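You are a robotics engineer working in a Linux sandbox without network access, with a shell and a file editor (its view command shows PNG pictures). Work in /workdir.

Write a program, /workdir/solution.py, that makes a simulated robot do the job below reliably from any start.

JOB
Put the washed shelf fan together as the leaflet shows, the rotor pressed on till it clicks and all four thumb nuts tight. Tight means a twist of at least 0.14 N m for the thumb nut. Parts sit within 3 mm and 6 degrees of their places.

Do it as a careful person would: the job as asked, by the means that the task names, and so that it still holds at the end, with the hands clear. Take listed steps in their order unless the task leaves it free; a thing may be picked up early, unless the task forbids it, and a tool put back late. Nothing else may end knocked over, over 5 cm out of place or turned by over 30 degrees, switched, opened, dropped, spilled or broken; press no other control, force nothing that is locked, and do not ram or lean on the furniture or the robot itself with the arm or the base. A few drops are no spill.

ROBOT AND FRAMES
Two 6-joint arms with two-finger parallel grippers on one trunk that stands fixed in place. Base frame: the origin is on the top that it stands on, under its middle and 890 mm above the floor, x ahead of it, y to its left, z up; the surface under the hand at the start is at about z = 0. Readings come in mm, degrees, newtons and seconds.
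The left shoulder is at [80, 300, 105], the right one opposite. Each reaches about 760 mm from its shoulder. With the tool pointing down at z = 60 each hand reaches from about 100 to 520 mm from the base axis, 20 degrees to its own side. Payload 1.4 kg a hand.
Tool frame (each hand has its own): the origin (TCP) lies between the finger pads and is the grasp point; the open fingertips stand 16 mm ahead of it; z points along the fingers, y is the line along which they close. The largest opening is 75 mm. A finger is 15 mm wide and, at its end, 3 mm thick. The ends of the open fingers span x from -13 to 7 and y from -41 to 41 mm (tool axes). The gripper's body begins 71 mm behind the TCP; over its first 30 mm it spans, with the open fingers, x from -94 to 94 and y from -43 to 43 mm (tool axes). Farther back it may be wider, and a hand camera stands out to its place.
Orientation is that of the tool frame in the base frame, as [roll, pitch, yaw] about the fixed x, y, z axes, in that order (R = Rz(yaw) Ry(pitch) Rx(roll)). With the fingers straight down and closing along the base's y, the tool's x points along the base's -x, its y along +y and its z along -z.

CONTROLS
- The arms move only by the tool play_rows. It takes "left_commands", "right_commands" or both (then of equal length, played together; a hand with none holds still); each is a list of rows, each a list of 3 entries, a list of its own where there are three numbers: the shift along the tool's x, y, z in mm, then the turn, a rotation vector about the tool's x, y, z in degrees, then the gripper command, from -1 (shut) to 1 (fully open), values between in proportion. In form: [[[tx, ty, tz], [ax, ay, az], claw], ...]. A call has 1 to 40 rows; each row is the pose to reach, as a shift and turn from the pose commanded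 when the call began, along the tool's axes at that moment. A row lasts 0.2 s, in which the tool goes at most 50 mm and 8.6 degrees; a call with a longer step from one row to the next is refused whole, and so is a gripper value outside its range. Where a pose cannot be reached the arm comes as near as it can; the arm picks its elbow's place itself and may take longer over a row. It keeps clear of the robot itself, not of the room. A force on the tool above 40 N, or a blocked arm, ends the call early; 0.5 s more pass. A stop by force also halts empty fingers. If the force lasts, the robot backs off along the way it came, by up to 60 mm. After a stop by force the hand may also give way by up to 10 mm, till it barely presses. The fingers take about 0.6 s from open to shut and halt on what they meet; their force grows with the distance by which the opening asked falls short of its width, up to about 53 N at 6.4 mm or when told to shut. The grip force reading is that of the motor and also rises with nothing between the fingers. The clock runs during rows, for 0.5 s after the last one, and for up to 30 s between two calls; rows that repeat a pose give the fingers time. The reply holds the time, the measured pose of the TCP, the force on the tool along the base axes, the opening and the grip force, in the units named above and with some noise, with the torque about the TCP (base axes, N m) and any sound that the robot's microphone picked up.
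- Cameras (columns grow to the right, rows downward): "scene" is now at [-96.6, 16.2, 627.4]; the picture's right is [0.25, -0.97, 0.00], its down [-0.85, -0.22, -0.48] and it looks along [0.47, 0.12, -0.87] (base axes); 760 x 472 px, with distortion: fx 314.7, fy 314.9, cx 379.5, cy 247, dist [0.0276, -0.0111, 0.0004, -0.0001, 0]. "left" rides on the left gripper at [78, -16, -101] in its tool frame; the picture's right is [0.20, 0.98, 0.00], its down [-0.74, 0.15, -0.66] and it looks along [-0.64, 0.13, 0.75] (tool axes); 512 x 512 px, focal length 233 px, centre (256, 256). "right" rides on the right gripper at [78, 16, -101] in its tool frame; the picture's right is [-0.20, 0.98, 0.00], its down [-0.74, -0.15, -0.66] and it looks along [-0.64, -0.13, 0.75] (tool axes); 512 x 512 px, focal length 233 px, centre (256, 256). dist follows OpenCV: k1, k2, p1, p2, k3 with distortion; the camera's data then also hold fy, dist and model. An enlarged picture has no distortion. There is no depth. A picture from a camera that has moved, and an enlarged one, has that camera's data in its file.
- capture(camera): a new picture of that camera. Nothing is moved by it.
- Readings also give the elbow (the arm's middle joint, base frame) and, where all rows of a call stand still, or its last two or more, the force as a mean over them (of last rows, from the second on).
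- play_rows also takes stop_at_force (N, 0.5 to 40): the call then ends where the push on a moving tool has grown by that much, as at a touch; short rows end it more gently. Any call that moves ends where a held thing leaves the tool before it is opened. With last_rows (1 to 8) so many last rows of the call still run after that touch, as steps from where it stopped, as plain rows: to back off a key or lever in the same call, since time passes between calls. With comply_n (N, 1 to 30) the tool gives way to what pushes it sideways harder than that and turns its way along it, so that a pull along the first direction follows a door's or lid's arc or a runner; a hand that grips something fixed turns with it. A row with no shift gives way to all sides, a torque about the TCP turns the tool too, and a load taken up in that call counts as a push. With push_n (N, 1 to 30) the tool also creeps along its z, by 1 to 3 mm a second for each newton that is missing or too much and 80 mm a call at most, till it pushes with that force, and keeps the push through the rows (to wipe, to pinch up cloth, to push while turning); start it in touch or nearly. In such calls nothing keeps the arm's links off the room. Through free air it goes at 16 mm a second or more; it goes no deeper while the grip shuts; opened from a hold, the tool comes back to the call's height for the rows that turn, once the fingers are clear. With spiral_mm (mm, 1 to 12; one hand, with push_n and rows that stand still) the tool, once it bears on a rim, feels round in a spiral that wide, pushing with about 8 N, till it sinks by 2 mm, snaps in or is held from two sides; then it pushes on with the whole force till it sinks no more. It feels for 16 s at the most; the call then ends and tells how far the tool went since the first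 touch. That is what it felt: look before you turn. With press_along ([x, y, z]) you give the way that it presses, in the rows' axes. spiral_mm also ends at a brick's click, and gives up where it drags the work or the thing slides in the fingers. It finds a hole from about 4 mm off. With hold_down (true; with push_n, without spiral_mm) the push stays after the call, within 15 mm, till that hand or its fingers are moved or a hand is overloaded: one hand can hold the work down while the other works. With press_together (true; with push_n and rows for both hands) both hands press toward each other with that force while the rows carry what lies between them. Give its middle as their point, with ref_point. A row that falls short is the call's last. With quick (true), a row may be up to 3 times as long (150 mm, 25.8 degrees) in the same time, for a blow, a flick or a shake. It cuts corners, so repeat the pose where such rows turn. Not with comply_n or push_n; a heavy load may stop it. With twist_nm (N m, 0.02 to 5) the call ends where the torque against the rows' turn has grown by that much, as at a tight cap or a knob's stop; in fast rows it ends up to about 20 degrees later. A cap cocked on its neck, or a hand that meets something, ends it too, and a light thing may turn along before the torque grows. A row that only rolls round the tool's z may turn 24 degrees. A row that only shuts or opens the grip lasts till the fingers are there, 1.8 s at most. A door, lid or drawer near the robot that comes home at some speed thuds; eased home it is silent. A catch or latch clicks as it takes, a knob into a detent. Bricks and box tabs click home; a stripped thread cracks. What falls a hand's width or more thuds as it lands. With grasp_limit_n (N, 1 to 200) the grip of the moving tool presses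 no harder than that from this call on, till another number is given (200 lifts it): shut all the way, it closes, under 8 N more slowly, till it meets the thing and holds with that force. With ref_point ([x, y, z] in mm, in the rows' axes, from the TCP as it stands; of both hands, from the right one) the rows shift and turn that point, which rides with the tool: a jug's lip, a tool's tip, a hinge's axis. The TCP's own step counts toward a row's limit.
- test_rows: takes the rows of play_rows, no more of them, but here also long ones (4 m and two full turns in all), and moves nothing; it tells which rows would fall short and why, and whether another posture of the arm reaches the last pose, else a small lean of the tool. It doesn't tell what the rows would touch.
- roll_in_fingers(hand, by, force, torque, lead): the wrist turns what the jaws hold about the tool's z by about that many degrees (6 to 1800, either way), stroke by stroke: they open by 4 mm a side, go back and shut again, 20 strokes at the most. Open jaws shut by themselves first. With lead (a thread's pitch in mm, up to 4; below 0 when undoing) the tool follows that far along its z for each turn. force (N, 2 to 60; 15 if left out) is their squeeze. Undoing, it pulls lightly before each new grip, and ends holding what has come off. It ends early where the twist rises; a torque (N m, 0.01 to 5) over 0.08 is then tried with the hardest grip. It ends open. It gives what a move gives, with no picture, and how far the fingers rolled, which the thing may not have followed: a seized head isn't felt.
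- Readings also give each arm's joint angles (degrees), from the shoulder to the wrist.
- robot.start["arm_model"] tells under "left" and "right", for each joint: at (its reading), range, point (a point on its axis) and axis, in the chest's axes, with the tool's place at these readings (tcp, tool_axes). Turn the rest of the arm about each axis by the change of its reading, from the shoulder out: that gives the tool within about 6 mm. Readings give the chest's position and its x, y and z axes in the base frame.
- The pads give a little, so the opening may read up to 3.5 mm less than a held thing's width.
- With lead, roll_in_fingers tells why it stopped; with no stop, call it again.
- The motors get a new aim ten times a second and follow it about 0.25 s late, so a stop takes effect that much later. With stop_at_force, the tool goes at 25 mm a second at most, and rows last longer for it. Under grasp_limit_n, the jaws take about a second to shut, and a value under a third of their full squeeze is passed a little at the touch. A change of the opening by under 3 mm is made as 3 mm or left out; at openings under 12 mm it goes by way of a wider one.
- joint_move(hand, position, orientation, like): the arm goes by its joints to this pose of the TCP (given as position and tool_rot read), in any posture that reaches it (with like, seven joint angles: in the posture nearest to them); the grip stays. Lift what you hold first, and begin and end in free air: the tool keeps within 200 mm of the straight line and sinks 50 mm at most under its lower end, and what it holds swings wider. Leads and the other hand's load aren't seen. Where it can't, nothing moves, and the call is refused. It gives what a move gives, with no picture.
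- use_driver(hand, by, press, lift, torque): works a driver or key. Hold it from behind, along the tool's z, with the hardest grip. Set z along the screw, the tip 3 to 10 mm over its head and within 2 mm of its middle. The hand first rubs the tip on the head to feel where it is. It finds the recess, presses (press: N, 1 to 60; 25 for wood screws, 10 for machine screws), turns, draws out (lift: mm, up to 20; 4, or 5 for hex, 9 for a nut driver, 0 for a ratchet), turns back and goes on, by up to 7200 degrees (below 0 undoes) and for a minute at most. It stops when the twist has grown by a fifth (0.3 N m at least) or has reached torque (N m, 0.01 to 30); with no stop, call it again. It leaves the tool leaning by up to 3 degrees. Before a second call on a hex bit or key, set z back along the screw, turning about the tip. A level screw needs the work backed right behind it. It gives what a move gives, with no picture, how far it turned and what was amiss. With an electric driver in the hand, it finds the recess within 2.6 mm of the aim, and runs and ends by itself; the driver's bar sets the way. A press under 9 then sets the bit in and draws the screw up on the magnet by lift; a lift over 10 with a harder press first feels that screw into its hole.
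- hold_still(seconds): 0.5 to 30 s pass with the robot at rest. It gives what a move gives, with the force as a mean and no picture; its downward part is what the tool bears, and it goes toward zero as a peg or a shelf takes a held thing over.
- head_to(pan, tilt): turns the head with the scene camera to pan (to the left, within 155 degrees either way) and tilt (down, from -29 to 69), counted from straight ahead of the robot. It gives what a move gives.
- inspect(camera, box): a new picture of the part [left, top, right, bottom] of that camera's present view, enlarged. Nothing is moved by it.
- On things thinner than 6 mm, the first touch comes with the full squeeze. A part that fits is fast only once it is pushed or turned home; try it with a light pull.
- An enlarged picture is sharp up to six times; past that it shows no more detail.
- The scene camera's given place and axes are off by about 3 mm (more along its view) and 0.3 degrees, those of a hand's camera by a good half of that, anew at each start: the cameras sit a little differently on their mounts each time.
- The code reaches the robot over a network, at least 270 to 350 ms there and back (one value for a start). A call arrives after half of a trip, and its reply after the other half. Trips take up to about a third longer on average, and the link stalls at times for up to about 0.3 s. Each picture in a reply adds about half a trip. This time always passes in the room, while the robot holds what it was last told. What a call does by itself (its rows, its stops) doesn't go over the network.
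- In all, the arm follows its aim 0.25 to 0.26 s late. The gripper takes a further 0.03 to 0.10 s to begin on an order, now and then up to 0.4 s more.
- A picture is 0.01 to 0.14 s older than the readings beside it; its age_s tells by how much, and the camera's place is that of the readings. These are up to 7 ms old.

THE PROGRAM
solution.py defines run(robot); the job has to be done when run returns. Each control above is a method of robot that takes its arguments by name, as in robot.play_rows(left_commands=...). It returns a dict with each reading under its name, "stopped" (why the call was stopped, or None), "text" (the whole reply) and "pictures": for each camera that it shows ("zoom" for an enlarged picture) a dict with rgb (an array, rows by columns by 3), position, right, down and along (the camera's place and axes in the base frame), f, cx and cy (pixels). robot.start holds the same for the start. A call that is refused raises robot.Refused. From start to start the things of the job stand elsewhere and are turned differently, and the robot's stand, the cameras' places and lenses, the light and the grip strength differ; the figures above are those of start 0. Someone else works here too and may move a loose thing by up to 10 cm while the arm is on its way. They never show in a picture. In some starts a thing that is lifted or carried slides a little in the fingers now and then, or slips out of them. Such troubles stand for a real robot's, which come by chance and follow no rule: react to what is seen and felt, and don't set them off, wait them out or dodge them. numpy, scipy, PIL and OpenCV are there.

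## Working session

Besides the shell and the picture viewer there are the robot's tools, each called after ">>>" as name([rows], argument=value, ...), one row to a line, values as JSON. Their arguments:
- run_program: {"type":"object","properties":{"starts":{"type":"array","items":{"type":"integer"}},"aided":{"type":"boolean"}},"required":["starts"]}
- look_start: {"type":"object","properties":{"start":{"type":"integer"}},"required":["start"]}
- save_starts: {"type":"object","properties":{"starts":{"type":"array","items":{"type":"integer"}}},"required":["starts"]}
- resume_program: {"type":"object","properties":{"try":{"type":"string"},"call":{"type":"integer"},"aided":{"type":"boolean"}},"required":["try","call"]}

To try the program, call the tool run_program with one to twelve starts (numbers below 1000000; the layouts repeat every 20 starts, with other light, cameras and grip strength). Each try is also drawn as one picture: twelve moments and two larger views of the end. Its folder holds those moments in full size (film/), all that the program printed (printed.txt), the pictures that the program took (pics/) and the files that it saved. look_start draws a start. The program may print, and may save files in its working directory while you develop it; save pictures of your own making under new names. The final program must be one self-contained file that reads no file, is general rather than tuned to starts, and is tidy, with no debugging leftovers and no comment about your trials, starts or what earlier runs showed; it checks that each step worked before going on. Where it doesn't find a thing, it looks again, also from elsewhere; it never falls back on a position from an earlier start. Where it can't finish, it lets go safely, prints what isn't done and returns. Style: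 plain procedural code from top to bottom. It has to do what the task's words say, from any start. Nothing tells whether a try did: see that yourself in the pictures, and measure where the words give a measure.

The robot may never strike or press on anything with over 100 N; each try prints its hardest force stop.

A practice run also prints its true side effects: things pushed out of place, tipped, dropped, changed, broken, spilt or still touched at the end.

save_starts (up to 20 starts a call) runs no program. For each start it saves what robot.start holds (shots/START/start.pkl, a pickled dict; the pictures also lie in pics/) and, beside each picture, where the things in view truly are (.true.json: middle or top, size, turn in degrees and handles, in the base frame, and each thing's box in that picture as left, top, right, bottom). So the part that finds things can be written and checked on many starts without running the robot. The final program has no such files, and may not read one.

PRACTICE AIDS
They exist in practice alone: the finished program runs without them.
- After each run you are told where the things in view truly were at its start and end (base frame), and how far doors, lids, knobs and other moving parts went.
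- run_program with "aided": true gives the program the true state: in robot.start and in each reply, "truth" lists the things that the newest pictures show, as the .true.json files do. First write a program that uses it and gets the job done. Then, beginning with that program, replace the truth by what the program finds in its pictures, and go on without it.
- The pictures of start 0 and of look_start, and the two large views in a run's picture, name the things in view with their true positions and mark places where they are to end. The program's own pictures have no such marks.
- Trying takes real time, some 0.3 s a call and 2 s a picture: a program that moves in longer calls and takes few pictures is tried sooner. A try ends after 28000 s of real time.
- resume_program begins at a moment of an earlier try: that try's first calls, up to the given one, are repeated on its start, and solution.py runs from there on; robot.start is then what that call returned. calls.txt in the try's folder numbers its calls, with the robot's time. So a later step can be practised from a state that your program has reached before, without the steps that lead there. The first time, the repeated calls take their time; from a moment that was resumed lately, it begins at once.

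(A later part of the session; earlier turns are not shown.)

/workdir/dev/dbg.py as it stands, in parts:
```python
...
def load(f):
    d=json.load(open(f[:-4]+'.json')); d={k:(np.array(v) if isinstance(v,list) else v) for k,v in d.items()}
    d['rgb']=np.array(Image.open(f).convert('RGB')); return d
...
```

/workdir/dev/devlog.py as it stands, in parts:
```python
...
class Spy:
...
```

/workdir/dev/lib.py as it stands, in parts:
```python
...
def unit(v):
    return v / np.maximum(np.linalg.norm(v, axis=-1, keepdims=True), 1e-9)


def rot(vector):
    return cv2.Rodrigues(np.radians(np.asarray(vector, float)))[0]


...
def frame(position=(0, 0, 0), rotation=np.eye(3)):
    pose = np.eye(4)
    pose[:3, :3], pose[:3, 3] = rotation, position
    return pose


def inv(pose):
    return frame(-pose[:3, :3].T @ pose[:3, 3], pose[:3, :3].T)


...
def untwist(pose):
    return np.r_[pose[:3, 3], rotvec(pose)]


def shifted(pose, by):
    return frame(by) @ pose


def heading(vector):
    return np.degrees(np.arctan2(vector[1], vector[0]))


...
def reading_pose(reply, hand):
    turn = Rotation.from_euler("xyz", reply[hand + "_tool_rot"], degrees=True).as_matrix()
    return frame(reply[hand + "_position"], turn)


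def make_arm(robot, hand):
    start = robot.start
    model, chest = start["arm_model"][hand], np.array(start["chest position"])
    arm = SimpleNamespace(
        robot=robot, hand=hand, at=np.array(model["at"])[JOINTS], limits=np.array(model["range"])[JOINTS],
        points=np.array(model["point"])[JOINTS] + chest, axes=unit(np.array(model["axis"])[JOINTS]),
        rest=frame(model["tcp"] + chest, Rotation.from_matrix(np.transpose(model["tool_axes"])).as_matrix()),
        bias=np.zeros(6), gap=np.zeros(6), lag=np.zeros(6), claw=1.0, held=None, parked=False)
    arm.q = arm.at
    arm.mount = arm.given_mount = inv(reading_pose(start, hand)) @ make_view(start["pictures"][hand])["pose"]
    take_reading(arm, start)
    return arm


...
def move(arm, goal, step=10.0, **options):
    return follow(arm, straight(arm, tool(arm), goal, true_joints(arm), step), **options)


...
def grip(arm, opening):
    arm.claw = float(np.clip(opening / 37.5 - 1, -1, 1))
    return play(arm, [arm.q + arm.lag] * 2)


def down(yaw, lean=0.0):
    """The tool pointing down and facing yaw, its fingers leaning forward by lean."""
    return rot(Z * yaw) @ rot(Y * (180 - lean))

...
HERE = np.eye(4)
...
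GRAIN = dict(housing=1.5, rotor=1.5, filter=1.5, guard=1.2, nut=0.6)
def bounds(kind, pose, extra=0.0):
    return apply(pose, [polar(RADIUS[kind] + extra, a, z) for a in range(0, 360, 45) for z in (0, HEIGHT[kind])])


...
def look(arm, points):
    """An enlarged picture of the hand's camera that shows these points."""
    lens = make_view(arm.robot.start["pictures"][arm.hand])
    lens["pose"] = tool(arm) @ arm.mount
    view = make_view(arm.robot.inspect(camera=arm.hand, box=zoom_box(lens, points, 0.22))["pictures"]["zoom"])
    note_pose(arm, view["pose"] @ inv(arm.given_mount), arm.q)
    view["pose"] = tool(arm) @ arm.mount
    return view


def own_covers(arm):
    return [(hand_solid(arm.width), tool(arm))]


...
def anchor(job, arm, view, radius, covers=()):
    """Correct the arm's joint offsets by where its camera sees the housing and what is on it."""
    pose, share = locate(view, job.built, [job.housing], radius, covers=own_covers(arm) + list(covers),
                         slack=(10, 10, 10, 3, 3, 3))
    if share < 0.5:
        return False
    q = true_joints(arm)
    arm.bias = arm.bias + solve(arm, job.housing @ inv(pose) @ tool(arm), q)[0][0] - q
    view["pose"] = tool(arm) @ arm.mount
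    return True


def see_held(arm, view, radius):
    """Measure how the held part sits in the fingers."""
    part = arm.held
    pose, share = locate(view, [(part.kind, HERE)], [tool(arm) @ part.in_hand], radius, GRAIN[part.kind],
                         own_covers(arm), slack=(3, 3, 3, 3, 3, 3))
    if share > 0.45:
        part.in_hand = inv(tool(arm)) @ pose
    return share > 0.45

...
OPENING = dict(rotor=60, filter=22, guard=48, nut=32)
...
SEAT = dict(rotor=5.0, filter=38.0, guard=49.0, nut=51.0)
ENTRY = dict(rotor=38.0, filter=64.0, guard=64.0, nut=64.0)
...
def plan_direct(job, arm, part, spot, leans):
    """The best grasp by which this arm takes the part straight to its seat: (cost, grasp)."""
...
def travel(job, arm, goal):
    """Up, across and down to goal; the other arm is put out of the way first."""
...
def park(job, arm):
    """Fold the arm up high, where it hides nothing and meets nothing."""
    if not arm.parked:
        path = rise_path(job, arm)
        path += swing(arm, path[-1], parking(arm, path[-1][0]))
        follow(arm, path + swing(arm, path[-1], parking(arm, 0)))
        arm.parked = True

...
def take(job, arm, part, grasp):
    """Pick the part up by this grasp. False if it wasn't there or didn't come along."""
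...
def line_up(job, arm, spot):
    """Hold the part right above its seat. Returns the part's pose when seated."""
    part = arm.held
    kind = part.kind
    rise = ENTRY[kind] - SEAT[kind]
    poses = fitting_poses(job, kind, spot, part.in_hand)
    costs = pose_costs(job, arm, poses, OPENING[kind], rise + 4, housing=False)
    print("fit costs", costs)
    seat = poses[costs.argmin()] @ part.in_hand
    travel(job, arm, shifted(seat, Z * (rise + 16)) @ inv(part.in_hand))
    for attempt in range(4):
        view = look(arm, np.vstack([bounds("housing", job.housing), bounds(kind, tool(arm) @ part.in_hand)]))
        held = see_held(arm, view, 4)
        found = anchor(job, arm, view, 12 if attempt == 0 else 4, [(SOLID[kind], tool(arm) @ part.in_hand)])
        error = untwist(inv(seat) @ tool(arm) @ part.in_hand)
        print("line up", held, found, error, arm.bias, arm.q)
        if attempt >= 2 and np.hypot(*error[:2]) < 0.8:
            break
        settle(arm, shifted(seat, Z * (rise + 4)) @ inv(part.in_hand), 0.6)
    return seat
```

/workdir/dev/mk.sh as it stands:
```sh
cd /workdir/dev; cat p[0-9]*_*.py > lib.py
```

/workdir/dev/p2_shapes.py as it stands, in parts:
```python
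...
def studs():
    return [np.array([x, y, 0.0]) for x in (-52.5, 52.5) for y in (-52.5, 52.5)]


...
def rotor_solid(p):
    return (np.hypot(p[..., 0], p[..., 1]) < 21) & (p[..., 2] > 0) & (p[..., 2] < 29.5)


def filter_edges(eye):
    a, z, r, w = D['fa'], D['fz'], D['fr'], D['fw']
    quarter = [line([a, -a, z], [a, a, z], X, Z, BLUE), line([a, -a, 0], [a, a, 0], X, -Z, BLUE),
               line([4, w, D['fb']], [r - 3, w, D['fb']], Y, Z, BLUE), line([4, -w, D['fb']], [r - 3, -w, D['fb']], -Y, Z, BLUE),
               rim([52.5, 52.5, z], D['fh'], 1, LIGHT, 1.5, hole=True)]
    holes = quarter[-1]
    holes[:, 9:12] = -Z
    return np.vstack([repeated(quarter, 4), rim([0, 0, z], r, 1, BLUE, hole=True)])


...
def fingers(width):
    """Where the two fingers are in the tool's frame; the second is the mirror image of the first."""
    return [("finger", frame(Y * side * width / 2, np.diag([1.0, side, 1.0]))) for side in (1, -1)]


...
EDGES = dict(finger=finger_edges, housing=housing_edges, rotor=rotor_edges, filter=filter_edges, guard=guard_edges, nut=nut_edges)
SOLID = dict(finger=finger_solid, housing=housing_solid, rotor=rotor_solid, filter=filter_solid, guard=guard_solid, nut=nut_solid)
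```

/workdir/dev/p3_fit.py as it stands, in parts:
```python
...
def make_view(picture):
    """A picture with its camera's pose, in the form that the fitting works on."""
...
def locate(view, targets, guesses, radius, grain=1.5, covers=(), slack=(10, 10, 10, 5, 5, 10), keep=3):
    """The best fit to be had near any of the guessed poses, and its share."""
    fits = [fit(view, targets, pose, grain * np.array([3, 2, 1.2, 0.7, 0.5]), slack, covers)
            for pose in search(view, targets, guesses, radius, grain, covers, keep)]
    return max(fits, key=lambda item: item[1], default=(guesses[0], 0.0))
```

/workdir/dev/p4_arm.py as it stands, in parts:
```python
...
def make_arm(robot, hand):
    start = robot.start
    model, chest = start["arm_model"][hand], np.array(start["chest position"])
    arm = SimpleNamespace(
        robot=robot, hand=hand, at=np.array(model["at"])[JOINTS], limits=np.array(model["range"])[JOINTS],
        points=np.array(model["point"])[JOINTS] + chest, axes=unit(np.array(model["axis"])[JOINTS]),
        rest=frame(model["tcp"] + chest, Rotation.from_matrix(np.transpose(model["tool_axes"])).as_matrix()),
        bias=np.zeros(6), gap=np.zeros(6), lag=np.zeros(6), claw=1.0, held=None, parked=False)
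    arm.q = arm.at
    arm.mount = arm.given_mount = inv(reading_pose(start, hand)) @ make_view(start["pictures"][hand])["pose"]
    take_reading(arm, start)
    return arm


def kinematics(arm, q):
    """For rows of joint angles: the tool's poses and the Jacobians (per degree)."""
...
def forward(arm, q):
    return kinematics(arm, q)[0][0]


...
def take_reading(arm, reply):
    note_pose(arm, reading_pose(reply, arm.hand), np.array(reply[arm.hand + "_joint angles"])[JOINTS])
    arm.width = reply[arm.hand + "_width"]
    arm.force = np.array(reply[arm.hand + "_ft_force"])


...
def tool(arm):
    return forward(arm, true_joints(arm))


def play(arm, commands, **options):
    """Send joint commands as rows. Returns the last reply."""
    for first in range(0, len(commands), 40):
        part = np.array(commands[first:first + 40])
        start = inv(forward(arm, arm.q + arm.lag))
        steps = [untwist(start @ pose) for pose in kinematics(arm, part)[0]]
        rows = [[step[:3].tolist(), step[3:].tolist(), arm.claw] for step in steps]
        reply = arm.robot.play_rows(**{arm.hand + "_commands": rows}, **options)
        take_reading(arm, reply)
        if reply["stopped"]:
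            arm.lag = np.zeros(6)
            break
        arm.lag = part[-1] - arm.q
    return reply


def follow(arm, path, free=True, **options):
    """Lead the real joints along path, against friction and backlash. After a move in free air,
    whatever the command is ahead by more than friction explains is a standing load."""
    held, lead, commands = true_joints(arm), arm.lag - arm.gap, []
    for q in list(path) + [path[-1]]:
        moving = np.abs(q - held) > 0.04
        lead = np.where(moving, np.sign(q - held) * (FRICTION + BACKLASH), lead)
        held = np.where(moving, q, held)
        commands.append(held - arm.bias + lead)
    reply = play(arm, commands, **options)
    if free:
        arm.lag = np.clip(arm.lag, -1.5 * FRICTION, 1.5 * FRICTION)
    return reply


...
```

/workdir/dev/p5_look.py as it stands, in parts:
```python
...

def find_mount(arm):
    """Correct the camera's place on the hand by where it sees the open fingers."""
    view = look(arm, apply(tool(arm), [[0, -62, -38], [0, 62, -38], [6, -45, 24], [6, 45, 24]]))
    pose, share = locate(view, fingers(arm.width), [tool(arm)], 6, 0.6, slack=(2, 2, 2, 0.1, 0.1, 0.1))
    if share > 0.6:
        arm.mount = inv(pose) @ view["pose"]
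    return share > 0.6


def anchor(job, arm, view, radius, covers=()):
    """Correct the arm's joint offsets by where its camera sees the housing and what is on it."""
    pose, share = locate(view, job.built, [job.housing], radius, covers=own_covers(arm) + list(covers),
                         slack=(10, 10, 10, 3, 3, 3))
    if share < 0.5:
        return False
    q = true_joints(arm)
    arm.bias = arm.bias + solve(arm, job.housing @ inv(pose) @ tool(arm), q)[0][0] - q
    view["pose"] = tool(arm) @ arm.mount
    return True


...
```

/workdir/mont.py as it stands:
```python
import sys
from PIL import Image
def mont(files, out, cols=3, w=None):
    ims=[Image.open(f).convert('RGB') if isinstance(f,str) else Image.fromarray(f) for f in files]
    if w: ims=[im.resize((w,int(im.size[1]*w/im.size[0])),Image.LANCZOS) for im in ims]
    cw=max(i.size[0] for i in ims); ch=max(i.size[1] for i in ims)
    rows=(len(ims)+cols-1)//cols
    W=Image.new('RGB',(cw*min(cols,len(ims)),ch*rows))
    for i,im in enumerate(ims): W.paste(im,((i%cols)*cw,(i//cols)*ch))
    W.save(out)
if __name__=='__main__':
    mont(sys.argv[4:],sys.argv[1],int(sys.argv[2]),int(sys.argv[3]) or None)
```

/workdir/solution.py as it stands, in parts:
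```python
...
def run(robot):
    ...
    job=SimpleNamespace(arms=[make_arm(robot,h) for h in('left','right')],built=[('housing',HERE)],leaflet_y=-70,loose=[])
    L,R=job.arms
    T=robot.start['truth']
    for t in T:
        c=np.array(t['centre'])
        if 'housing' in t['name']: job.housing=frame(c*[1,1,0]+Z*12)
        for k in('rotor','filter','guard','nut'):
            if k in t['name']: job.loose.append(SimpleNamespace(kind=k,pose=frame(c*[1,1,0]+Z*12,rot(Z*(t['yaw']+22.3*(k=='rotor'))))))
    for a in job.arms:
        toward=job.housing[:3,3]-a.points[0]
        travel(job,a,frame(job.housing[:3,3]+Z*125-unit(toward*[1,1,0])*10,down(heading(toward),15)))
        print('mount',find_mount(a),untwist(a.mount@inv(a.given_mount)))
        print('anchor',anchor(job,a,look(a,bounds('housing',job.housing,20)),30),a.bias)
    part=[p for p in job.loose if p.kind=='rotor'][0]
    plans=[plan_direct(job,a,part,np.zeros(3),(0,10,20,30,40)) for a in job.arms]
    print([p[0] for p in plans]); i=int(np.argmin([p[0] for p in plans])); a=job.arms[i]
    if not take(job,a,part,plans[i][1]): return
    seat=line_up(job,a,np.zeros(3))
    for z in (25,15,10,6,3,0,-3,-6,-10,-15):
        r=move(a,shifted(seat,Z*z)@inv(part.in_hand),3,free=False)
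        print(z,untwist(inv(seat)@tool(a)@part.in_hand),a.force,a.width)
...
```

```bash
cd /workdir/dev; python3 - <<'E'
s=open('p4_arm.py').read()
old=s[s.index('def play(arm'):s.index('def follow(')]
new='''def in_rows(arm, commands):
    """The commands, with more put between those that lie farther apart than a row goes."""
    ends = np.array([arm.q + arm.lag] + list(commands))
    poses = kinematics(arm, ends)[0]
    rows = []
    for k in range(len(commands)):
        step = untwist(inv(poses[k]) @ poses[k + 1])
        count = int(max(np.linalg.norm(step[:3]) / 45, np.linalg.norm(step[3:]) / 8)) + 1
        rows += list(np.linspace(ends[k], ends[k + 1], count + 1)[1:])
    return rows


def play(arm, commands, **options):
    """Send joint commands as rows. Returns the last reply."""
    commands = in_rows(arm, commands)
    for first in range(0, len(commands), 40):
        part = np.array(commands[first:first + 40])
        start = inv(forward(arm, arm.q + arm.lag))
        steps = [untwist(start @ pose) for pose in kinematics(arm, part)[0]]
        rows = [[step[:3].tolist(), step[3:].tolist(), arm.claw] for step in steps]
        reply = arm.robot.play_rows(**{arm.hand + "_commands": rows}, **options)
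        take_reading(arm, reply)
        if reply["stopped"]:
            arm.lag = np.zeros(6)
            break
        arm.lag = part[-1] - arm.q
    return reply


'''
open('p4_arm.py','w').write(s.replace(old,new))
s=open('p5_look.py').read()
old=s[s.index('def find_mount'):s.index('def anchor')]
new='''def find_mount(arm, view):
    """Correct the camera's place on the hand by where it sees the open fingers."""
    view["pose"] = tool(arm) @ arm.given_mount
    pose, share = locate(view, fingers(arm.width), [tool(arm)], 6, 0.6, slack=(2, 2, 2, 0.1, 0.1, 0.1))
    if share > arm.mount_share:
        arm.mount, arm.mount_share = inv(pose) @ view["pose"], share


'''
open('p5_look.py','w').write(s.replace(old,new))
s=open('p4_arm.py').read()
s=s.replace("held=None, parked=False)","held=None, parked=False, mount_share=0.55)")
open('p4_arm.py','w').write(s)
s=open('../solution.py').read()
s=s.replace("        print('mount',find_mount(a),untwist(a.mount@inv(a.given_mount)))\n","")
s=s.replace("    for a in job.arms:\n        toward","    for a in job.arms:\n        find_mount(a,make_view(robot.start['pictures'][a.hand])); print('mount',untwist(a.mount@inv(a.given_mount)))\n    for a in job.arms:\n        toward")
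open('../solution.py','w').write(s)
E
sh mk.sh
```

```text
(no output)
```

>>> run_program(starts=[0], aided=true)

```text
start 0: the program ran to its end; ended at 75 s after 42 calls; force stops 0; side effects: none; picture: runs/008_start0/film.png
truly, at the start (base frame, mm): dust filter middle [212.0, -210.0, 18.0], turned -86.0 degrees; wire guard middle [143.0, -23.0, 19.0], turned 101.0 degrees; seven-vane rotor middle [167.0, 161.0, 27.0], turned 45.0 degrees; thumb nut middle [319.0, 150.0, 20.0], turned -132.0 degrees; thumb nut middle [443.0, 216.0, 20.0], turned -31.0 degrees; thumb nut middle [377.0, 29.0, 20.0], turned -171.0 degrees; thumb nut middle [417.0, 109.0, 20.0], turned -126.0 degrees; fan leaflet middle [547.0, -100.0, 133.0], turned -90.0 degrees; misting bottle trigger middle [219.0, 458.0, 184.0], turned to -0.0 degrees (shut 0.0, open 20.0); misting bottle middle [189.0, 463.0, 114.0], turned 170.0 degrees; fan housing middle [290.0, -30.0, 44.0], turned -90.0 degrees; fan work board middle [290.0, -30.0, 12.0], turned -90.0 degrees
truly, at the end (base frame, mm): dust filter middle [212.0, -210.0, 18.0], turned -86.0 degrees; wire guard middle [143.0, -23.0, 19.0], turned 101.0 degrees; seven-vane rotor middle [290.0, -30.0, 34.0], turned 23.0 degrees; thumb nut middle [319.0, 150.0, 20.0], turned -132.0 degrees; thumb nut middle [443.0, 216.0, 20.0], turned -31.0 degrees; thumb nut middle [377.0, 29.0, 20.0], turned -171.0 degrees; thumb nut middle [417.0, 109.0, 20.0], turned -126.0 degrees; misting bottle trigger middle [219.0, 458.0, 184.0], turned to -0.0 degrees (shut 0.0, open 20.0); misting bottle middle [189.0, 463.0, 114.0], turned 170.0 degrees; fan leaflet middle [547.0, -100.0, 133.0], turned -90.0 degrees
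truly, parts that move: misting bottle trigger turns from 0 (shut) to 20 (open) degrees: -0 at the start, -0 to -0 on the way, -0 at the end
   0.01]
mount [ 1.46 -1.27 -1.35  0.01 -0.   -0.01]
   fit 3 housing 0.85 [ -3.52 -17.99   6.18  -3.6   -0.85  -2.41]
anchor True [-0.82  2.1  -2.06  3.42  1.7   1.23]
   fit 4 housing 0.88 [ 1.46  3.2   1.51  1.11 -0.09 -0.18]
anchor True [ 0.39  0.54 -0.41  0.79  0.67  0.04]
[np.float64(0.4207663738897591), np.float64(0.38321602587685605)]
   fit 5 rotor 0.93 [-0.15  2.76  2.93  0.17 -0.3  -0.34]
   fit 6 rotor 0.92 [ 0.79  0.12  0.55  0.04 -0.06 -0.03]
   fit 7 rotor 0.93 [-0.37  1.13 -0.61 -0.    0.11  0.1 ]
grasp error [-1.95 -1.58 -3.92 -0.08 -0.69  0.28]
width 40.1
   fit 8 rotor 0.89 [ 0.04 -0.77  0.14  0.57  0.01 -0.07]
held True 40.1 [ 2.12 -0.03  3.51 -0.3   0.68  0.  ]
fit costs [0.16 0.08 0.02 0.   0.01 0.04 0.1  0.2  0.32 0.48 1.1  4.68  inf  inf  inf  inf  inf  inf  inf  inf 2.99 0.65 0.42 0.27]
   fit 9 rotor 0.82 [-0.35  0.06  0.22  0.05  0.09  0.03]
   fit 10 housing 0.57 [-1.56  1.42  0.48 -0.16  0.28  0.3 ]
line up True True [ 0.6  -1.08 47.7   0.27 -0.38 -0.17] [0.13 0.12 0.25 0.24 0.78 0.06] [49.   17.3  87.42 63.54 90.18  4.38]
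   fit 11 rotor 0.83 [-0.03  0.02  0.11 -0.09 -0.05  0.  ]
   fit 12 housing 0.51 [-0.21  0.14 -0.03 -0.08 -0.08  0.04]
line up True True [ 0.27  0.42 36.7   0.27 -0.24 -0.26] [0.   0.12 0.25 0.24 0.65 0.  ] [49.59 17.6  89.56 61.31 90.25  4.72]
   fit 13 rotor 0.84 [ 0.04  0.03 -0.03  0.04 -0.08  0.01]
   fit 14 housing 0.52 [ 0.18 -0.23 -0.04  0.01 -0.02 -0.02]
line up True True [ 0.36  0.35 36.69  0.15 -0.32 -0.17] [0.04 0.16 0.19 0.28 0.64 0.02] [49.67 17.59 89.58 61.3  90.42  4.67]
25 [ 1.59  0.66 26.46  0.21 -0.29 -0.05] [-0.2 -0.4  0.7] 40.1
15 [ 1.25  0.85 16.17  0.11 -0.19 -0.08] [ 0.5 -0.6  0.4] 40.1
10 [ 1.17  0.44 12.08  0.01 -0.19  0.13] [-0.4 -0.1  0.8] 40.1
6 [ 0.45  0.55  6.78  0.11 -0.19 -0.14] [0.  1.  0.4] 40.1
3 [ 0.43  0.48  3.18  0.11 -0.29 -0.04] [0.6 0.6 0.5] 40.1
0 [ 0.21  0.47  1.08  0.11 -0.29 -0.05] [-1.   0.3  1.3] 40.1
-3 [ 0.21  0.47  0.88  0.11 -0.29 -0.05] [-0.9  1.6  4.8] 40.1
-6 [ 0.28  0.46  0.78  0.11 -0.39 -0.15] [1.3 2.3 6.2] 40.1
-10 [ 0.51  0.34  0.67  0.11 -0.79 -0.06] [-0.1  0.5  5.8] 40.1
-15 [ 0.68  0.3   0.46  0.11 -0.99 -0.11] [ 1.   1.1 10.3] 40.1
   fit 15 rotor 0.71 [-0.33 -0.05  0.06 -0.14  0.9  -0.14]
   fit 16 housing 0.62 [-0.21  0.67 -0.84 -0.07  0.11 -0.01]
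end [ 0.26 -0.27  1.21 -0.03 -0.26 -0.26]
   fit 17 housing 0.63 [ 0.64 -0.81  0.87  0.17 -0.24 -0.02]
   fit 18 rotor 0.86 [-0.51 -0.17  1.39 -0.08 -0.06 -0.22]
[-0.24 -0.49  6.39 -0.05 -0.09 44.78]
```

```bash
cd /workdir; cat runs/008*/calls.txt | cut -c1-150; ls runs/008*/fits; python3 -c "
from mont import mont
import inspect; print(inspect.getsource(mont))"
```

```text
1 3.8 s play_rows
2 7.2 s play_rows
3 7.5 s inspect
4 12.3 s play_rows
5 16.7 s play_rows
6 17.0 s inspect
7 20.9 s play_rows
8 21.2 s inspect
9 22.8 s play_rows
10 24.0 s play_rows
11 24.3 s inspect
12 25.9 s play_rows
13 27.1 s play_rows
14 28.3 s play_rows
15 29.5 s play_rows
16 29.8 s inspect
17 31.4 s play_rows
18 33.4 s play_rows
19 33.6 s inspect
20 41.1 s play_rows
21 41.4 s inspect
22 43.1 s play_rows
23 44.3 s play_rows
24 44.6 s inspect
25 46.1 s play_rows
26 46.4 s inspect
27 48.6 s play_rows
28 50.4 s play_rows
29 52.0 s play_rows
30 53.6 s play_rows
31 55.0 s play_rows
32 56.4 s play_rows
33 57.8 s play_rows
34 59.4 s play_rows
35 61.1 s play_rows
36 63.3 s play_rows
37 63.6 s inspect
38 65.3 s play_rows
39 67.1 s play_rows
40 69.5 s play_rows
41 69.8 s inspect
42 74.8 s play_rows
001_finger.jpg
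002_finger.jpg
003_housing.jpg
004_housing.jpg
005_rotor.jpg
006_rotor.jpg
007_rotor.jpg
008_rotor.jpg
009_rotor.jpg
010_housing.jpg
011_rotor.jpg
012_housing.jpg
013_rotor.jpg
014_housing.jpg
015_rotor.jpg
016_housing.jpg
017_housing.jpg
018_rotor.jpg
def mont(files, out, cols=3, w=None):
    ims=[Image.open(f).convert('RGB') if isinstance(f,str) else Image.fromarray(f) for f in files]
    if w: ims=[im.resize((w,int(im.size[1]*w/im.size[0])),Image.LANCZOS) for im in ims]
    cw=max(i.size[0] for i in ims); ch=max(i.size[1] for i in ims)
    rows=(len(ims)+cols-1)//cols
    W=Image.new('RGB',(cw*min(cols,len(ims)),ch*rows))
    for i,im in enumerate(ims): W.paste(im,((i%cols)*cw,(i//cols)*ch))
    W.save(out)
```

View /workdir/runs/008_start0/film.png

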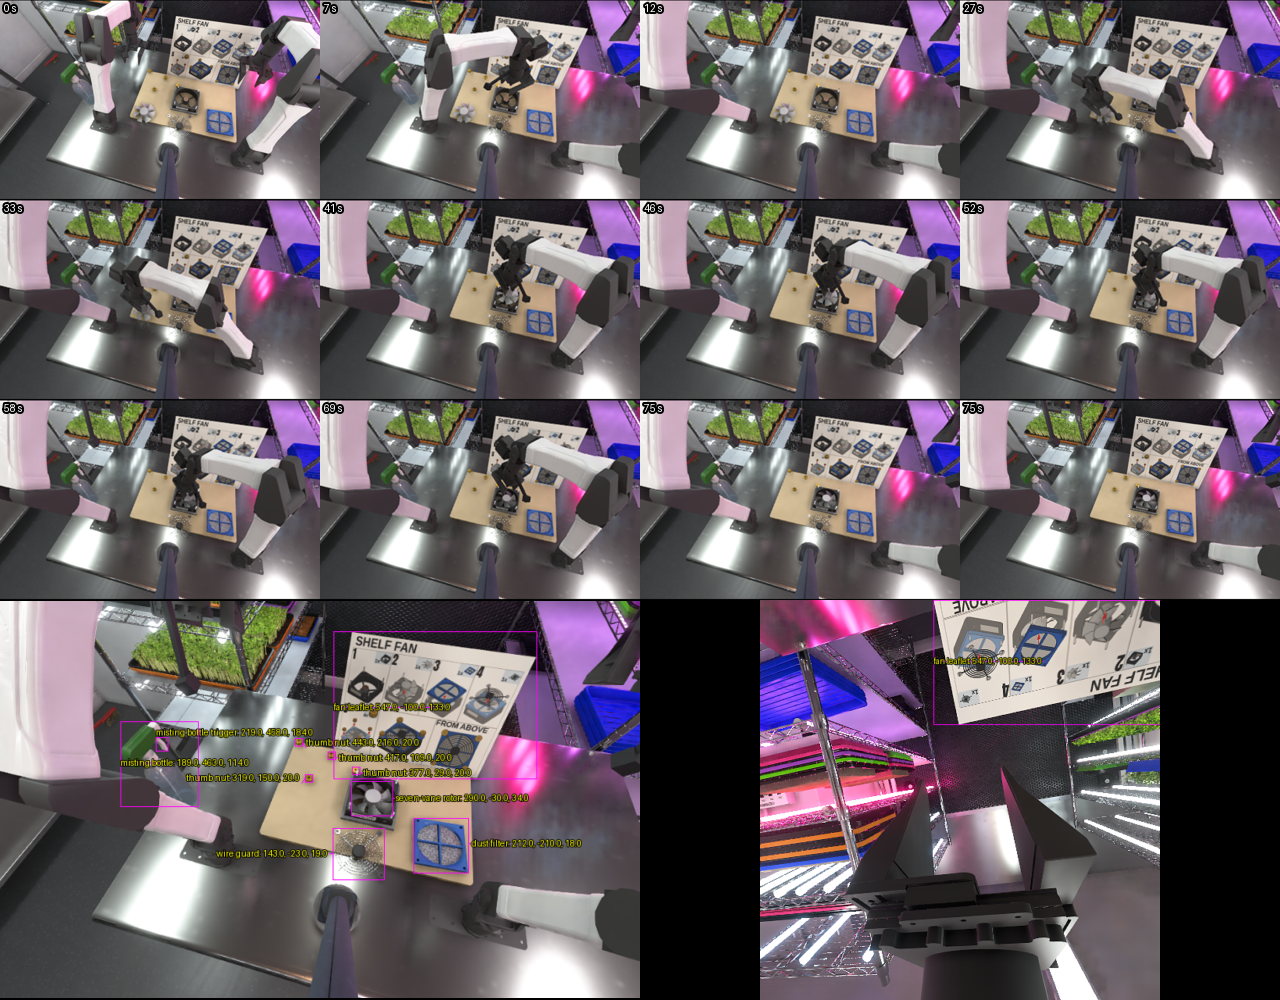

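```bash
cd /workdir; python3 -c "
from mont import mont
import glob
f=sorted(glob.glob('runs/008*/fits/*.jpg'))
mont([f[i] for i in (4,6,7,9,11,14,15,16,17)],'pics/m.png',3,500)"
```

```text
(no output)
```

View /workdir/pics/m.png

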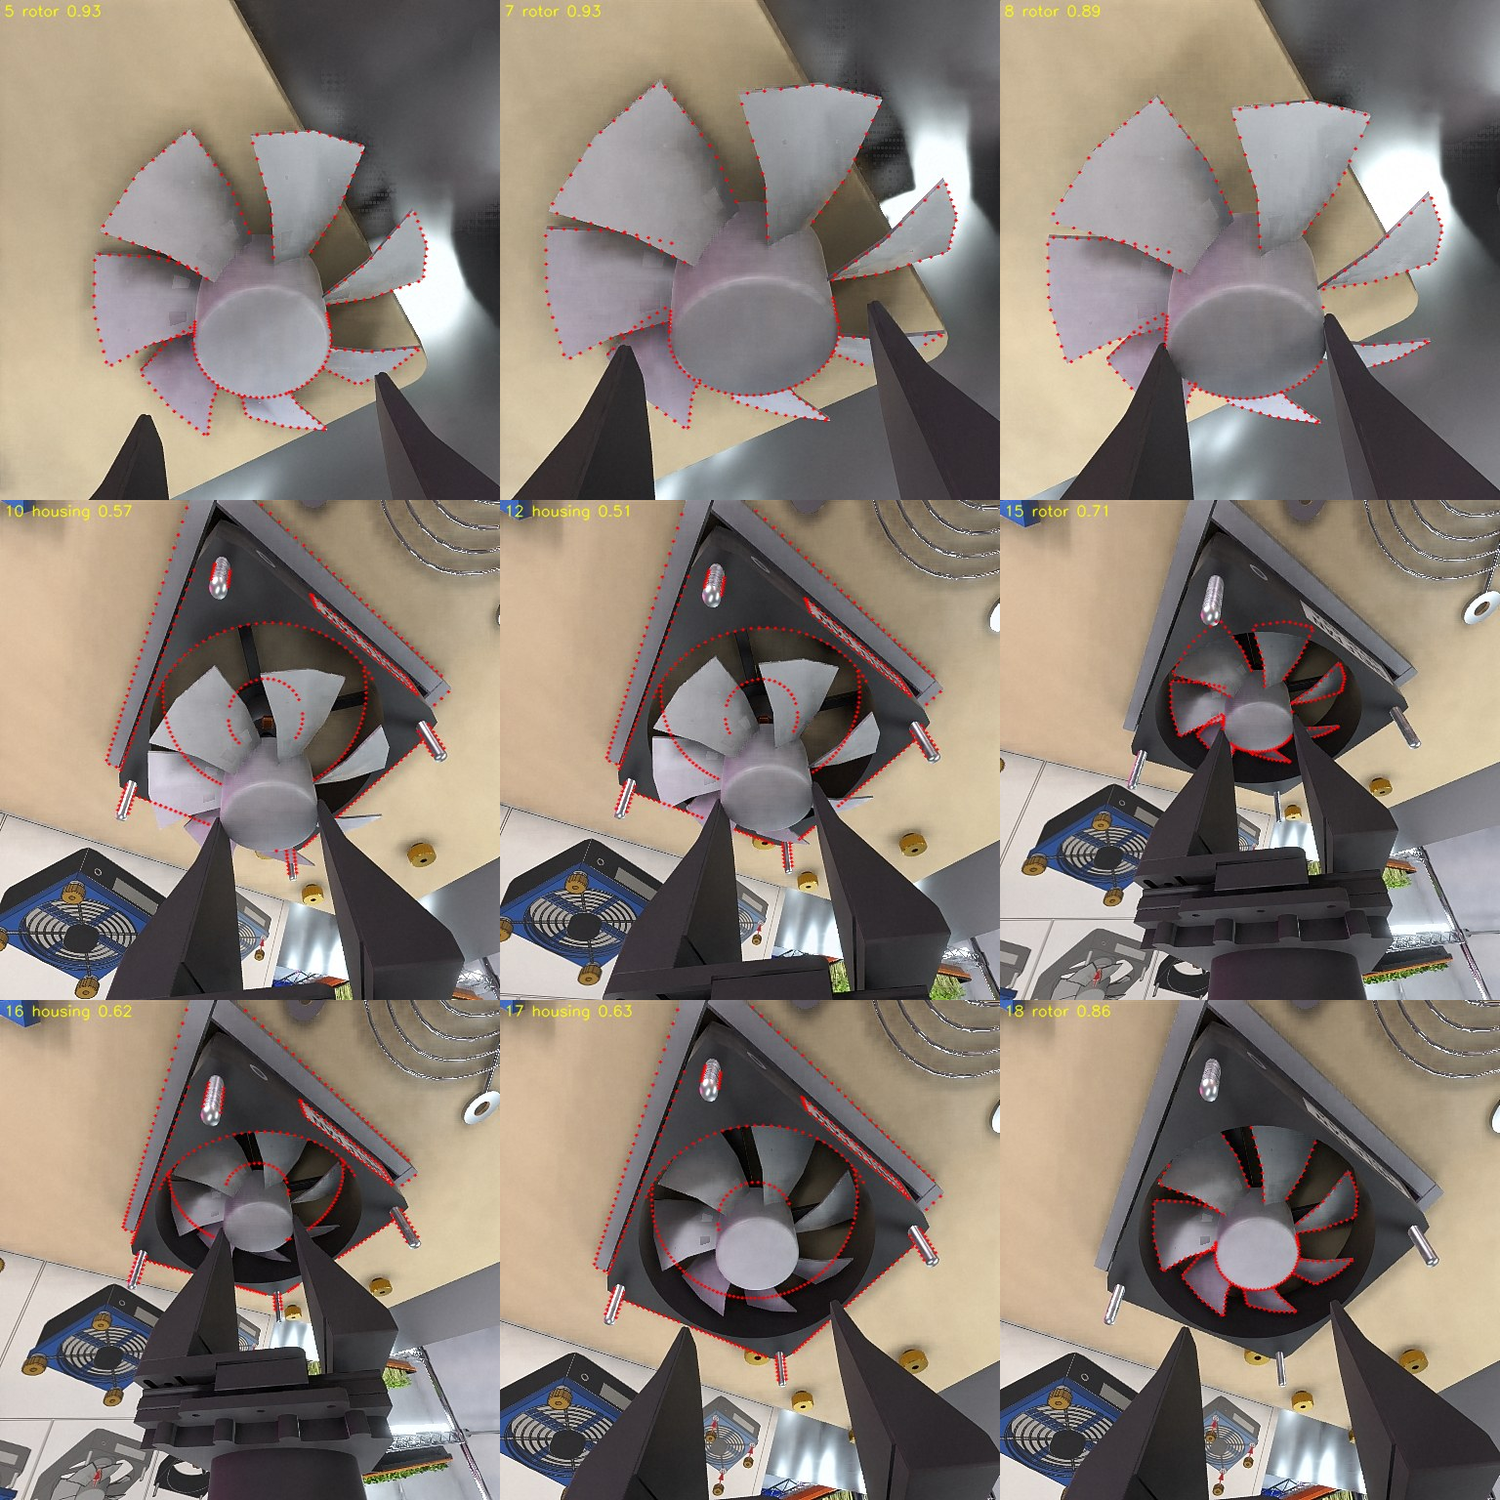

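```bash
cd /workdir/dev; python3 - <<'E'
s=open('p4_arm.py').read()
s=s.replace('''    arm.mount = arm.given_mount = inv(reading_pose(start, hand)) @ make_view(start["pictures"][hand])["pose"]
''','''    arm.first_view = make_view(start["pictures"][hand])
    arm.mount = arm.given_mount = inv(reading_pose(start, hand)) @ arm.first_view["pose"]
''')
open('p4_arm.py','w').write(s)
s=open('p5_look.py').read()
s=s.replace('''    lens = make_view(arm.robot.start["pictures"][arm.hand])
    lens["pose"] = tool(arm) @ arm.mount
''','''    lens = dict(arm.first_view, pose=tool(arm) @ arm.mount)
''')
s=s.replace("covers=own_covers(arm) + list(covers),","covers=own_covers(arm) + job.covers + list(covers),")
s=s.replace('''def see_held(arm, view, radius):''','''def see_held(arm, view, radius, covers=()):''')
s=s.replace('''                         own_covers(arm), slack=(3, 3, 3, 3, 3, 3))''','''                         own_covers(arm) + list(covers), slack=(3, 3, 3, 3, 3, 3))''')
open('p5_look.py','w').write(s)
s=open('p2_shapes.py').read()
s=s.replace('''def filter_edges(eye):''','''def rotor_sweep(p):
    return rotor_solid(p) | ((np.hypot(p[..., 0], p[..., 1]) < 54) & (p[..., 2] > 6) & (p[..., 2] < 18))


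def filter_edges(eye):''')
s=s.replace('''guard=guard_solid, nut=nut_solid)
''','''guard=guard_solid, nut=nut_solid)
HIDES = dict(SOLID, rotor=rotor_sweep)
''')
open('p2_shapes.py','w').write(s)
s=open('p7_hand.py').read()
s=s.replace("[(SOLID[kind], tool(arm) @ part.in_hand)]","[(HIDES[kind], tool(arm) @ part.in_hand)]")
open('p7_hand.py','w').write(s)
open('devlog.py','a').write('''
def ckpt(job,robot,name):
    os.makedirs('/workdir/ckpt',exist_ok=True)
    import cloudpickle as cp
    for a in job.arms: a.robot=None
    rb=getattr(job,'robot',None); job.robot=None
    open(f'ck_{name}.pkl','wb').write(cp.dumps(job)); 
    for a in job.arms: a.robot=robot
    job.robot=rb
    print('CKPT',name,'call',robot.n)
def restore(run,name,robot):
    import glob
    job=pickle.load(open(glob.glob(f'/workdir/runs/{run}*/ck_{name}.pkl')[0],'rb'))
    for a in job.arms: a.robot=robot
    job.robot=robot
    return job
''')
s=open('devlog.py').read().replace("    import cloudpickle as cp\n","    cp=pickle\n")
open('devlog.py','w').write(s)
E
sh mk.sh
cat > ../solution.py <<'E'
import sys; sys.path.insert(0,'/workdir/dev')
import devlog
from lib import *
import lib, pickle
def where(job,a,seat,tag):
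    print(tag,untwist(inv(seat)@tool(a)@a.held.in_hand),a.force,a.width)
def still(a,n,**k):
    r=play(a,[a.q+a.lag]*n,**k); a.lag=np.zeros(6); return r
def run(robot):
    robot=devlog.Spy(robot)
    job=SimpleNamespace(arms=[make_arm(robot,h) for h in('left','right')],built=[('housing',HERE)],leaflet_y=-70,loose=[],covers=[])
    L,R=job.arms
    T=robot.start['truth']
    for t in T:
        c=np.array(t['centre'])
        if 'housing' in t['name']: job.housing=frame(c*[1,1,0]+Z*12)
        for k in('rotor','filter','guard','nut'):
            if k in t['name']: job.loose.append(SimpleNamespace(kind=k,pose=frame(c*[1,1,0]+Z*12,rot(Z*(t['yaw']+22.3*(k=='rotor'))))))
    for a in job.arms:
        find_mount(a,a.first_view)
    for a in job.arms:
        toward=job.housing[:3,3]-a.points[0]
        travel(job,a,frame(job.housing[:3,3]+Z*125-unit(toward*[1,1,0])*10,down(heading(toward),15)))
        print('anchor',anchor(job,a,look(a,bounds('housing',job.housing,20)),30),a.bias)
    for kind in ('rotor','filter','guard','nut'):
        part=[p for p in job.loose if p.kind==kind][0]
        spot=studs()[1] if kind=='nut' else np.zeros(3)
        plans=[plan_direct(job,a,part,spot,(0,10,20,30,40)) for a in job.arms]
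        print(kind,[p[0] for p in plans]); i=int(np.argmin([p[0] for p in plans])); a=job.arms[i]
        if not take(job,a,part,plans[i][1]): return
        seat=line_up(job,a,spot)
        job.seat=seat
        devlog.ckpt(job,robot,kind)
        rise=ENTRY[kind]-SEAT[kind]
        for z in ((rise-4,0) if kind!='nut' else (rise-2,rise-6,rise-12)):
            move(a,shifted(seat,Z*z)@inv(part.in_hand),3,free=False)
            where(job,a,seat,z)
        for f in dict(rotor=(10,20,28),filter=(4,),guard=(4,),nut=(3,))[kind]:
            r=still(a,8,push_n=f); where(job,a,seat,f'push {f}')
            if 'click' in r['text']: break
        view=look(a,bounds('housing',job.housing)); see_held(a,view,4,[(housing_solid,job.housing)]); anchor(job,a,view,4,[(HIDES[kind],tool(a)@part.in_hand)])
        where(job,a,seat,'end')
        if kind=='nut':
            devlog.ckpt(job,robot,'on')
            for k in range(2):
                r=robot.roll_in_fingers(hand=a.hand,by=360,lead=0.8,torque=0.2); take_reading(a,r); a.lag=np.zeros(6); print(r['text'])
                where(job,a,seat,'roll')
                view=look(a,bounds('nut',seat,25))
        grip(a,OPENING[kind]); a.held=None
        move(a,shifted(tool(a),Z*40))
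        view=look(a,bounds('housing',job.housing)); anchor(job,a,view,4,[(HIDES[kind],seat)])
        p,s=lib.locate(view,[(kind,HERE)],[seat],5,GRAIN[kind],own_covers(a)+[(housing_solid,job.housing)])
        print('seated',untwist(inv(job.housing)@p))
        if kind=='rotor': job.covers.append((rotor_sweep,p))
        else: job.built.append((kind,inv(job.housing)@p))
    park(job,a)
E
```

```text
(no output)
```

>>> run_program(starts=[0], aided=true)

```text
start 0: the program ran to its end; ended at 89 s after 48 calls; force stops 2, the hardest at 45 N; side effects: fan rotor is still touched; picture: runs/009_start0/film.png
truly, at the start (base frame, mm): dust filter middle [212.0, -210.0, 18.0], turned -86.0 degrees; wire guard middle [143.0, -23.0, 19.0], turned 101.0 degrees; seven-vane rotor middle [167.0, 161.0, 27.0], turned 45.0 degrees; thumb nut middle [319.0, 150.0, 20.0], turned -132.0 degrees; thumb nut middle [443.0, 216.0, 20.0], turned -31.0 degrees; thumb nut middle [377.0, 29.0, 20.0], turned -171.0 degrees; thumb nut middle [417.0, 109.0, 20.0], turned -126.0 degrees; fan leaflet middle [547.0, -100.0, 133.0], turned -90.0 degrees; misting bottle trigger middle [219.0, 458.0, 184.0], turned to -0.0 degrees (shut 0.0, open 20.0); misting bottle middle [189.0, 463.0, 114.0], turned 170.0 degrees; fan housing middle [290.0, -30.0, 44.0], turned -90.0 degrees; fan work board middle [290.0, -30.0, 12.0], turned -90.0 degrees
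truly, at the end (base frame, mm): dust filter middle [213.0, -209.0, 18.0], turned -86.0 degrees; wire guard middle [143.0, -23.0, 19.0], turned 101.0 degrees; seven-vane rotor middle [215.0, -235.0, 39.0], turned 66.0 degrees; thumb nut middle [319.0, 150.0, 20.0], turned -132.0 degrees; thumb nut middle [443.0, 216.0, 20.0], turned -31.0 degrees; thumb nut middle [377.0, 29.0, 20.0], turned -171.0 degrees; thumb nut middle [417.0, 109.0, 20.0], turned -126.0 degrees; fan housing middle [290.0, -30.0, 44.0], turned -90.0 degrees; fan work board middle [290.0, -30.0, 12.0], turned -90.0 degrees; misting bottle trigger middle [219.0, 458.0, 184.0], turned to -0.0 degrees (shut 0.0, open 20.0); fan leaflet middle [547.0, -100.0, 133.0], turned -90.0 degrees; misting bottle middle [189.0, 463.0, 114.0], turned 170.0 degrees
truly, parts that move: misting bottle trigger turns from 0 (shut) to 20 (open) degrees: -0 at the start, -0 to -0 on the way, -0 at the end
3 0.13 0.29 0.66 0.01] [50.82 18.13 88.89 62.54 92.68  4.71]
   fit 13 rotor 0.83 [ 0.   -0.02  0.01 -0.04 -0.   -0.05]
   fit 14 housing 0.63 [-0.15  0.21 -0.18 -0.01  0.04  0.04]
line up True True [-0.25 -0.71 38.   -0.22 -0.14  0.08] [-0.    0.17  0.17  0.28  0.68  0.03] [50.51 18.19 88.72 62.67 92.75  4.5 ]
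CKPT rotor call 26
29.0 [ 2.95  0.77 32.26  0.39 -0.73 -0.24] [0.1 0.5 1.1] 40.5
0 [ 2.76  0.23 19.67  0.3  -1.13 -0.06] [ 1.8  0.6 12.1] 40.3
push 10 [ 2.9   0.18 19.58  0.3  -1.33  0.03] [-0.2  0.4 11.4] 40.3
push 20 [ 3.2   0.15 18.88  0.31 -1.73  0.  ] [-0.4 -0.2 18.9] 40.3
push 28 [ 3.52  0.03 18.09  0.32 -2.23  0.05] [-3.4 -3.4 25.3] 40.3
   fit 15 rotor 0.46 [ 2.46 -0.1   0.11 -0.54 -3.01  0.05]
   fit 16 housing 0.66 [ 0.55  0.14 -2.63 -0.1   0.03 -0.18]
end [ 5.56  0.22 20.88 -0.15 -5.43  0.21] [-3.4 -3.4 25.3] 40.3
   fit 17 housing 0.72 [-0.45 -0.58  2.54  0.25 -0.16  0.06]
   fit 18 rotor 0.27 [ 6.71 -1.67  6.45 -2.46 -0.35  0.73]
seated [ 5.92  3.56 11.45 -2.2  -1.3  45.73]
filter [np.float64(inf), np.float64(0.40226287648502035)]
   fit 19 filter 0.57 [ 0.81 -0.99  0.96 -0.46 -0.61  0.18]
   fit 20 filter 0.59 [-0.09  0.08 -0.67 -0.08  0.05 -0.01]
   [41 play_rows t=79.9] stopped in row 4 (right hand): the force on the tool passed its limit at 42 N (the readings are from after the stop); the commanded pose is now the measured one ['stops so far: 1, the hardest at 42 N', 'stopped in row 4 (right hand): the force on the tool passed its limit at 42 N (the readings are from after the stop); the commanded pose is now the measured one']
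   [42 play_rows t=81.5] None ['stops so far: 1, the hardest at 42 N']
   [43 play_rows t=82.8] stopped in row 3 (right hand): the force on the tool passed its limit at 45 N (the readings are from after the stop); the commanded pose is now the measured one ['stops so far: 2, the hardest at 45 N', 'stopped in row 3 (right hand): the force on the tool passed its limit at 45 N (the readings are from after the stop); the commanded pose is now the measured one']
   [44 play_rows t=84.6] None ['stops so far: 2, the hardest at 45 N']
   fit 21 filter 0.58 [-0.78  0.06 -2.37 -0.38  0.02  0.07]
grasp error [ 15.02  18.12 -24.55  -3.17   3.57   1.09]
   [46 play_rows t=86.3] None ['stops so far: 2, the hardest at 45 N']
width 40.3
   [47 play_rows t=88.3] None ['stops so far: 2, the hardest at 45 N']
   fit 22 filter 0.03 [ 2.5   4.62  0.03 -0.4  -0.17 -0.2 ]
held False 40.3 [-17.04 -18.22  22.62   3.01  -3.72  -1.14]
```

```bash
cd /workdir; cat runs/009*/printed.txt | cut -c1-260
```

```text
   fit 1 finger 1.00 [-2.65  2.   -0.23 -0.05  0.    0.03]
   fit 2 finger 0.89 [-1.46  1.27  1.35 -0.01  0.    0.01]
   fit 3 housing 0.86 [ -3.44 -18.11   5.99  -3.63  -0.88  -2.34]
anchor True [-0.82  2.14 -2.17  3.52  1.68  1.16]
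   fit 4 housing 0.86 [ 1.47  3.41  1.63  1.09 -0.05 -0.16]
anchor True [ 0.39  0.44 -0.25  0.69  0.7   0.06]
rotor [np.float64(0.40984639814700075), np.float64(0.3907745495921655)]
   fit 5 rotor 0.94 [-0.18  3.37  3.19  0.17 -0.35 -0.3 ]
   fit 6 rotor 0.91 [ 0.44  0.1   0.33  0.02 -0.03  0.02]
   fit 7 rotor 0.91 [-0.13  0.42 -0.49 -0.02  0.03  0.02]
grasp error [ 0.52 -0.8  -0.62 -0.03 -0.03  0.03]
width 40.5
   fit 8 rotor 0.90 [ 0.24 -0.97 -2.13  2.46 -0.07 -0.5 ]
held True 40.5 [ 0.59 -0.51  2.78 -2.34 -0.07  0.93]
fit costs [0.16 0.08 0.03 0.   0.01 0.04 0.1  0.2  0.32 0.49 1.12  inf  inf  inf  inf  inf  inf  inf  inf  inf 3.16 0.88 0.44 0.27]
   fit 9 rotor 0.84 [-0.24  0.05  0.09  0.07  0.06  0.01]
   fit 10 housing 0.63 [-1.81  1.18  0.58 -0.21  0.2   0.35]
line up True True [-1.7  -2.36 47.25  0.06 -0.21 -0.42] [0.06 0.11 0.31 0.16 0.73 0.07] [50.13 17.63 87.26 64.58 92.64  4.7 ]
   fit 11 rotor 0.85 [-0.07  0.03  0.07 -0.13 -0.07 -0.  ]
   fit 12 housing 0.64 [-0.08 -0.08 -0.09  0.02 -0.09 -0.03]
line up True True [-0.47  0.05 37.39 -0.06 -0.12 -0.01] [0.02 0.23 0.13 0.29 0.66 0.01] [50.82 18.13 88.89 62.54 92.68  4.71]
   fit 13 rotor 0.83 [ 0.   -0.02  0.01 -0.04 -0.   -0.05]
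   fit 14 housing 0.63 [-0.15  0.21 -0.18 -0.01  0.04  0.04]
line up True True [-0.25 -0.71 38.   -0.22 -0.14  0.08] [-0.    0.17  0.17  0.28  0.68  0.03] [50.51 18.19 88.72 62.67 92.75  4.5 ]
CKPT rotor call 26
29.0 [ 2.95  0.77 32.26  0.39 -0.73 -0.24] [0.1 0.5 1.1] 40.5
0 [ 2.76  0.23 19.67  0.3  -1.13 -0.06] [ 1.8  0.6 12.1] 40.3
push 10 [ 2.9   0.18 19.58  0.3  -1.33  0.03] [-0.2  0.4 11.4] 40.3
push 20 [ 3.2   0.15 18.88  0.31 -1.73  0.  ] [-0.4 -0.2 18.9] 40.3
push 28 [ 3.52  0.03 18.09  0.32 -2.23  0.05] [-3.4 -3.4 25.3] 40.3
   fit 15 rotor 0.46 [ 2.46 -0.1   0.11 -0.54 -3.01  0.05]
   fit 16 housing 0.66 [ 0.55  0.14 -2.63 -0.1   0.03 -0.18]
end [ 5.56  0.22 20.88 -0.15 -5.43  0.21] [-3.4 -3.4 25.3] 40.3
   fit 17 housing 0.72 [-0.45 -0.58  2.54  0.25 -0.16  0.06]
   fit 18 rotor 0.27 [ 6.71 -1.67  6.45 -2.46 -0.35  0.73]
seated [ 5.92  3.56 11.45 -2.2  -1.3  45.73]
filter [np.float64(inf), np.float64(0.40226287648502035)]
   fit 19 filter 0.57 [ 0.81 -0.99  0.96 -0.46 -0.61  0.18]
   fit 20 filter 0.59 [-0.09  0.08 -0.67 -0.08  0.05 -0.01]
   [41 play_rows t=79.9] stopped in row 4 (right hand): the force on the tool passed its limit at 42 N (the readings are from after the stop); the commanded pose is now the measured one ['stops so far: 1, the hardest at 42 N', 'stopped in row 4 (right hand): t
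   [42 play_rows t=81.5] None ['stops so far: 1, the hardest at 42 N']
   [43 play_rows t=82.8] stopped in row 3 (right hand): the force on the tool passed its limit at 45 N (the readings are from after the stop); the commanded pose is now the measured one ['stops so far: 2, the hardest at 45 N', 'stopped in row 3 (right hand): t
   [44 play_rows t=84.6] None ['stops so far: 2, the hardest at 45 N']
   fit 21 filter 0.58 [-0.78  0.06 -2.37 -0.38  0.02  0.07]
grasp error [ 15.02  18.12 -24.55  -3.17   3.57   1.09]
   [46 play_rows t=86.3] None ['stops so far: 2, the hardest at 45 N']
width 40.3
   [47 play_rows t=88.3] None ['stops so far: 2, the hardest at 45 N']
   fit 22 filter 0.03 [ 2.5   4.62  0.03 -0.4  -0.17 -0.2 ]
held False 40.3 [-17.04 -18.22  22.62   3.01  -3.72  -1.14]
```

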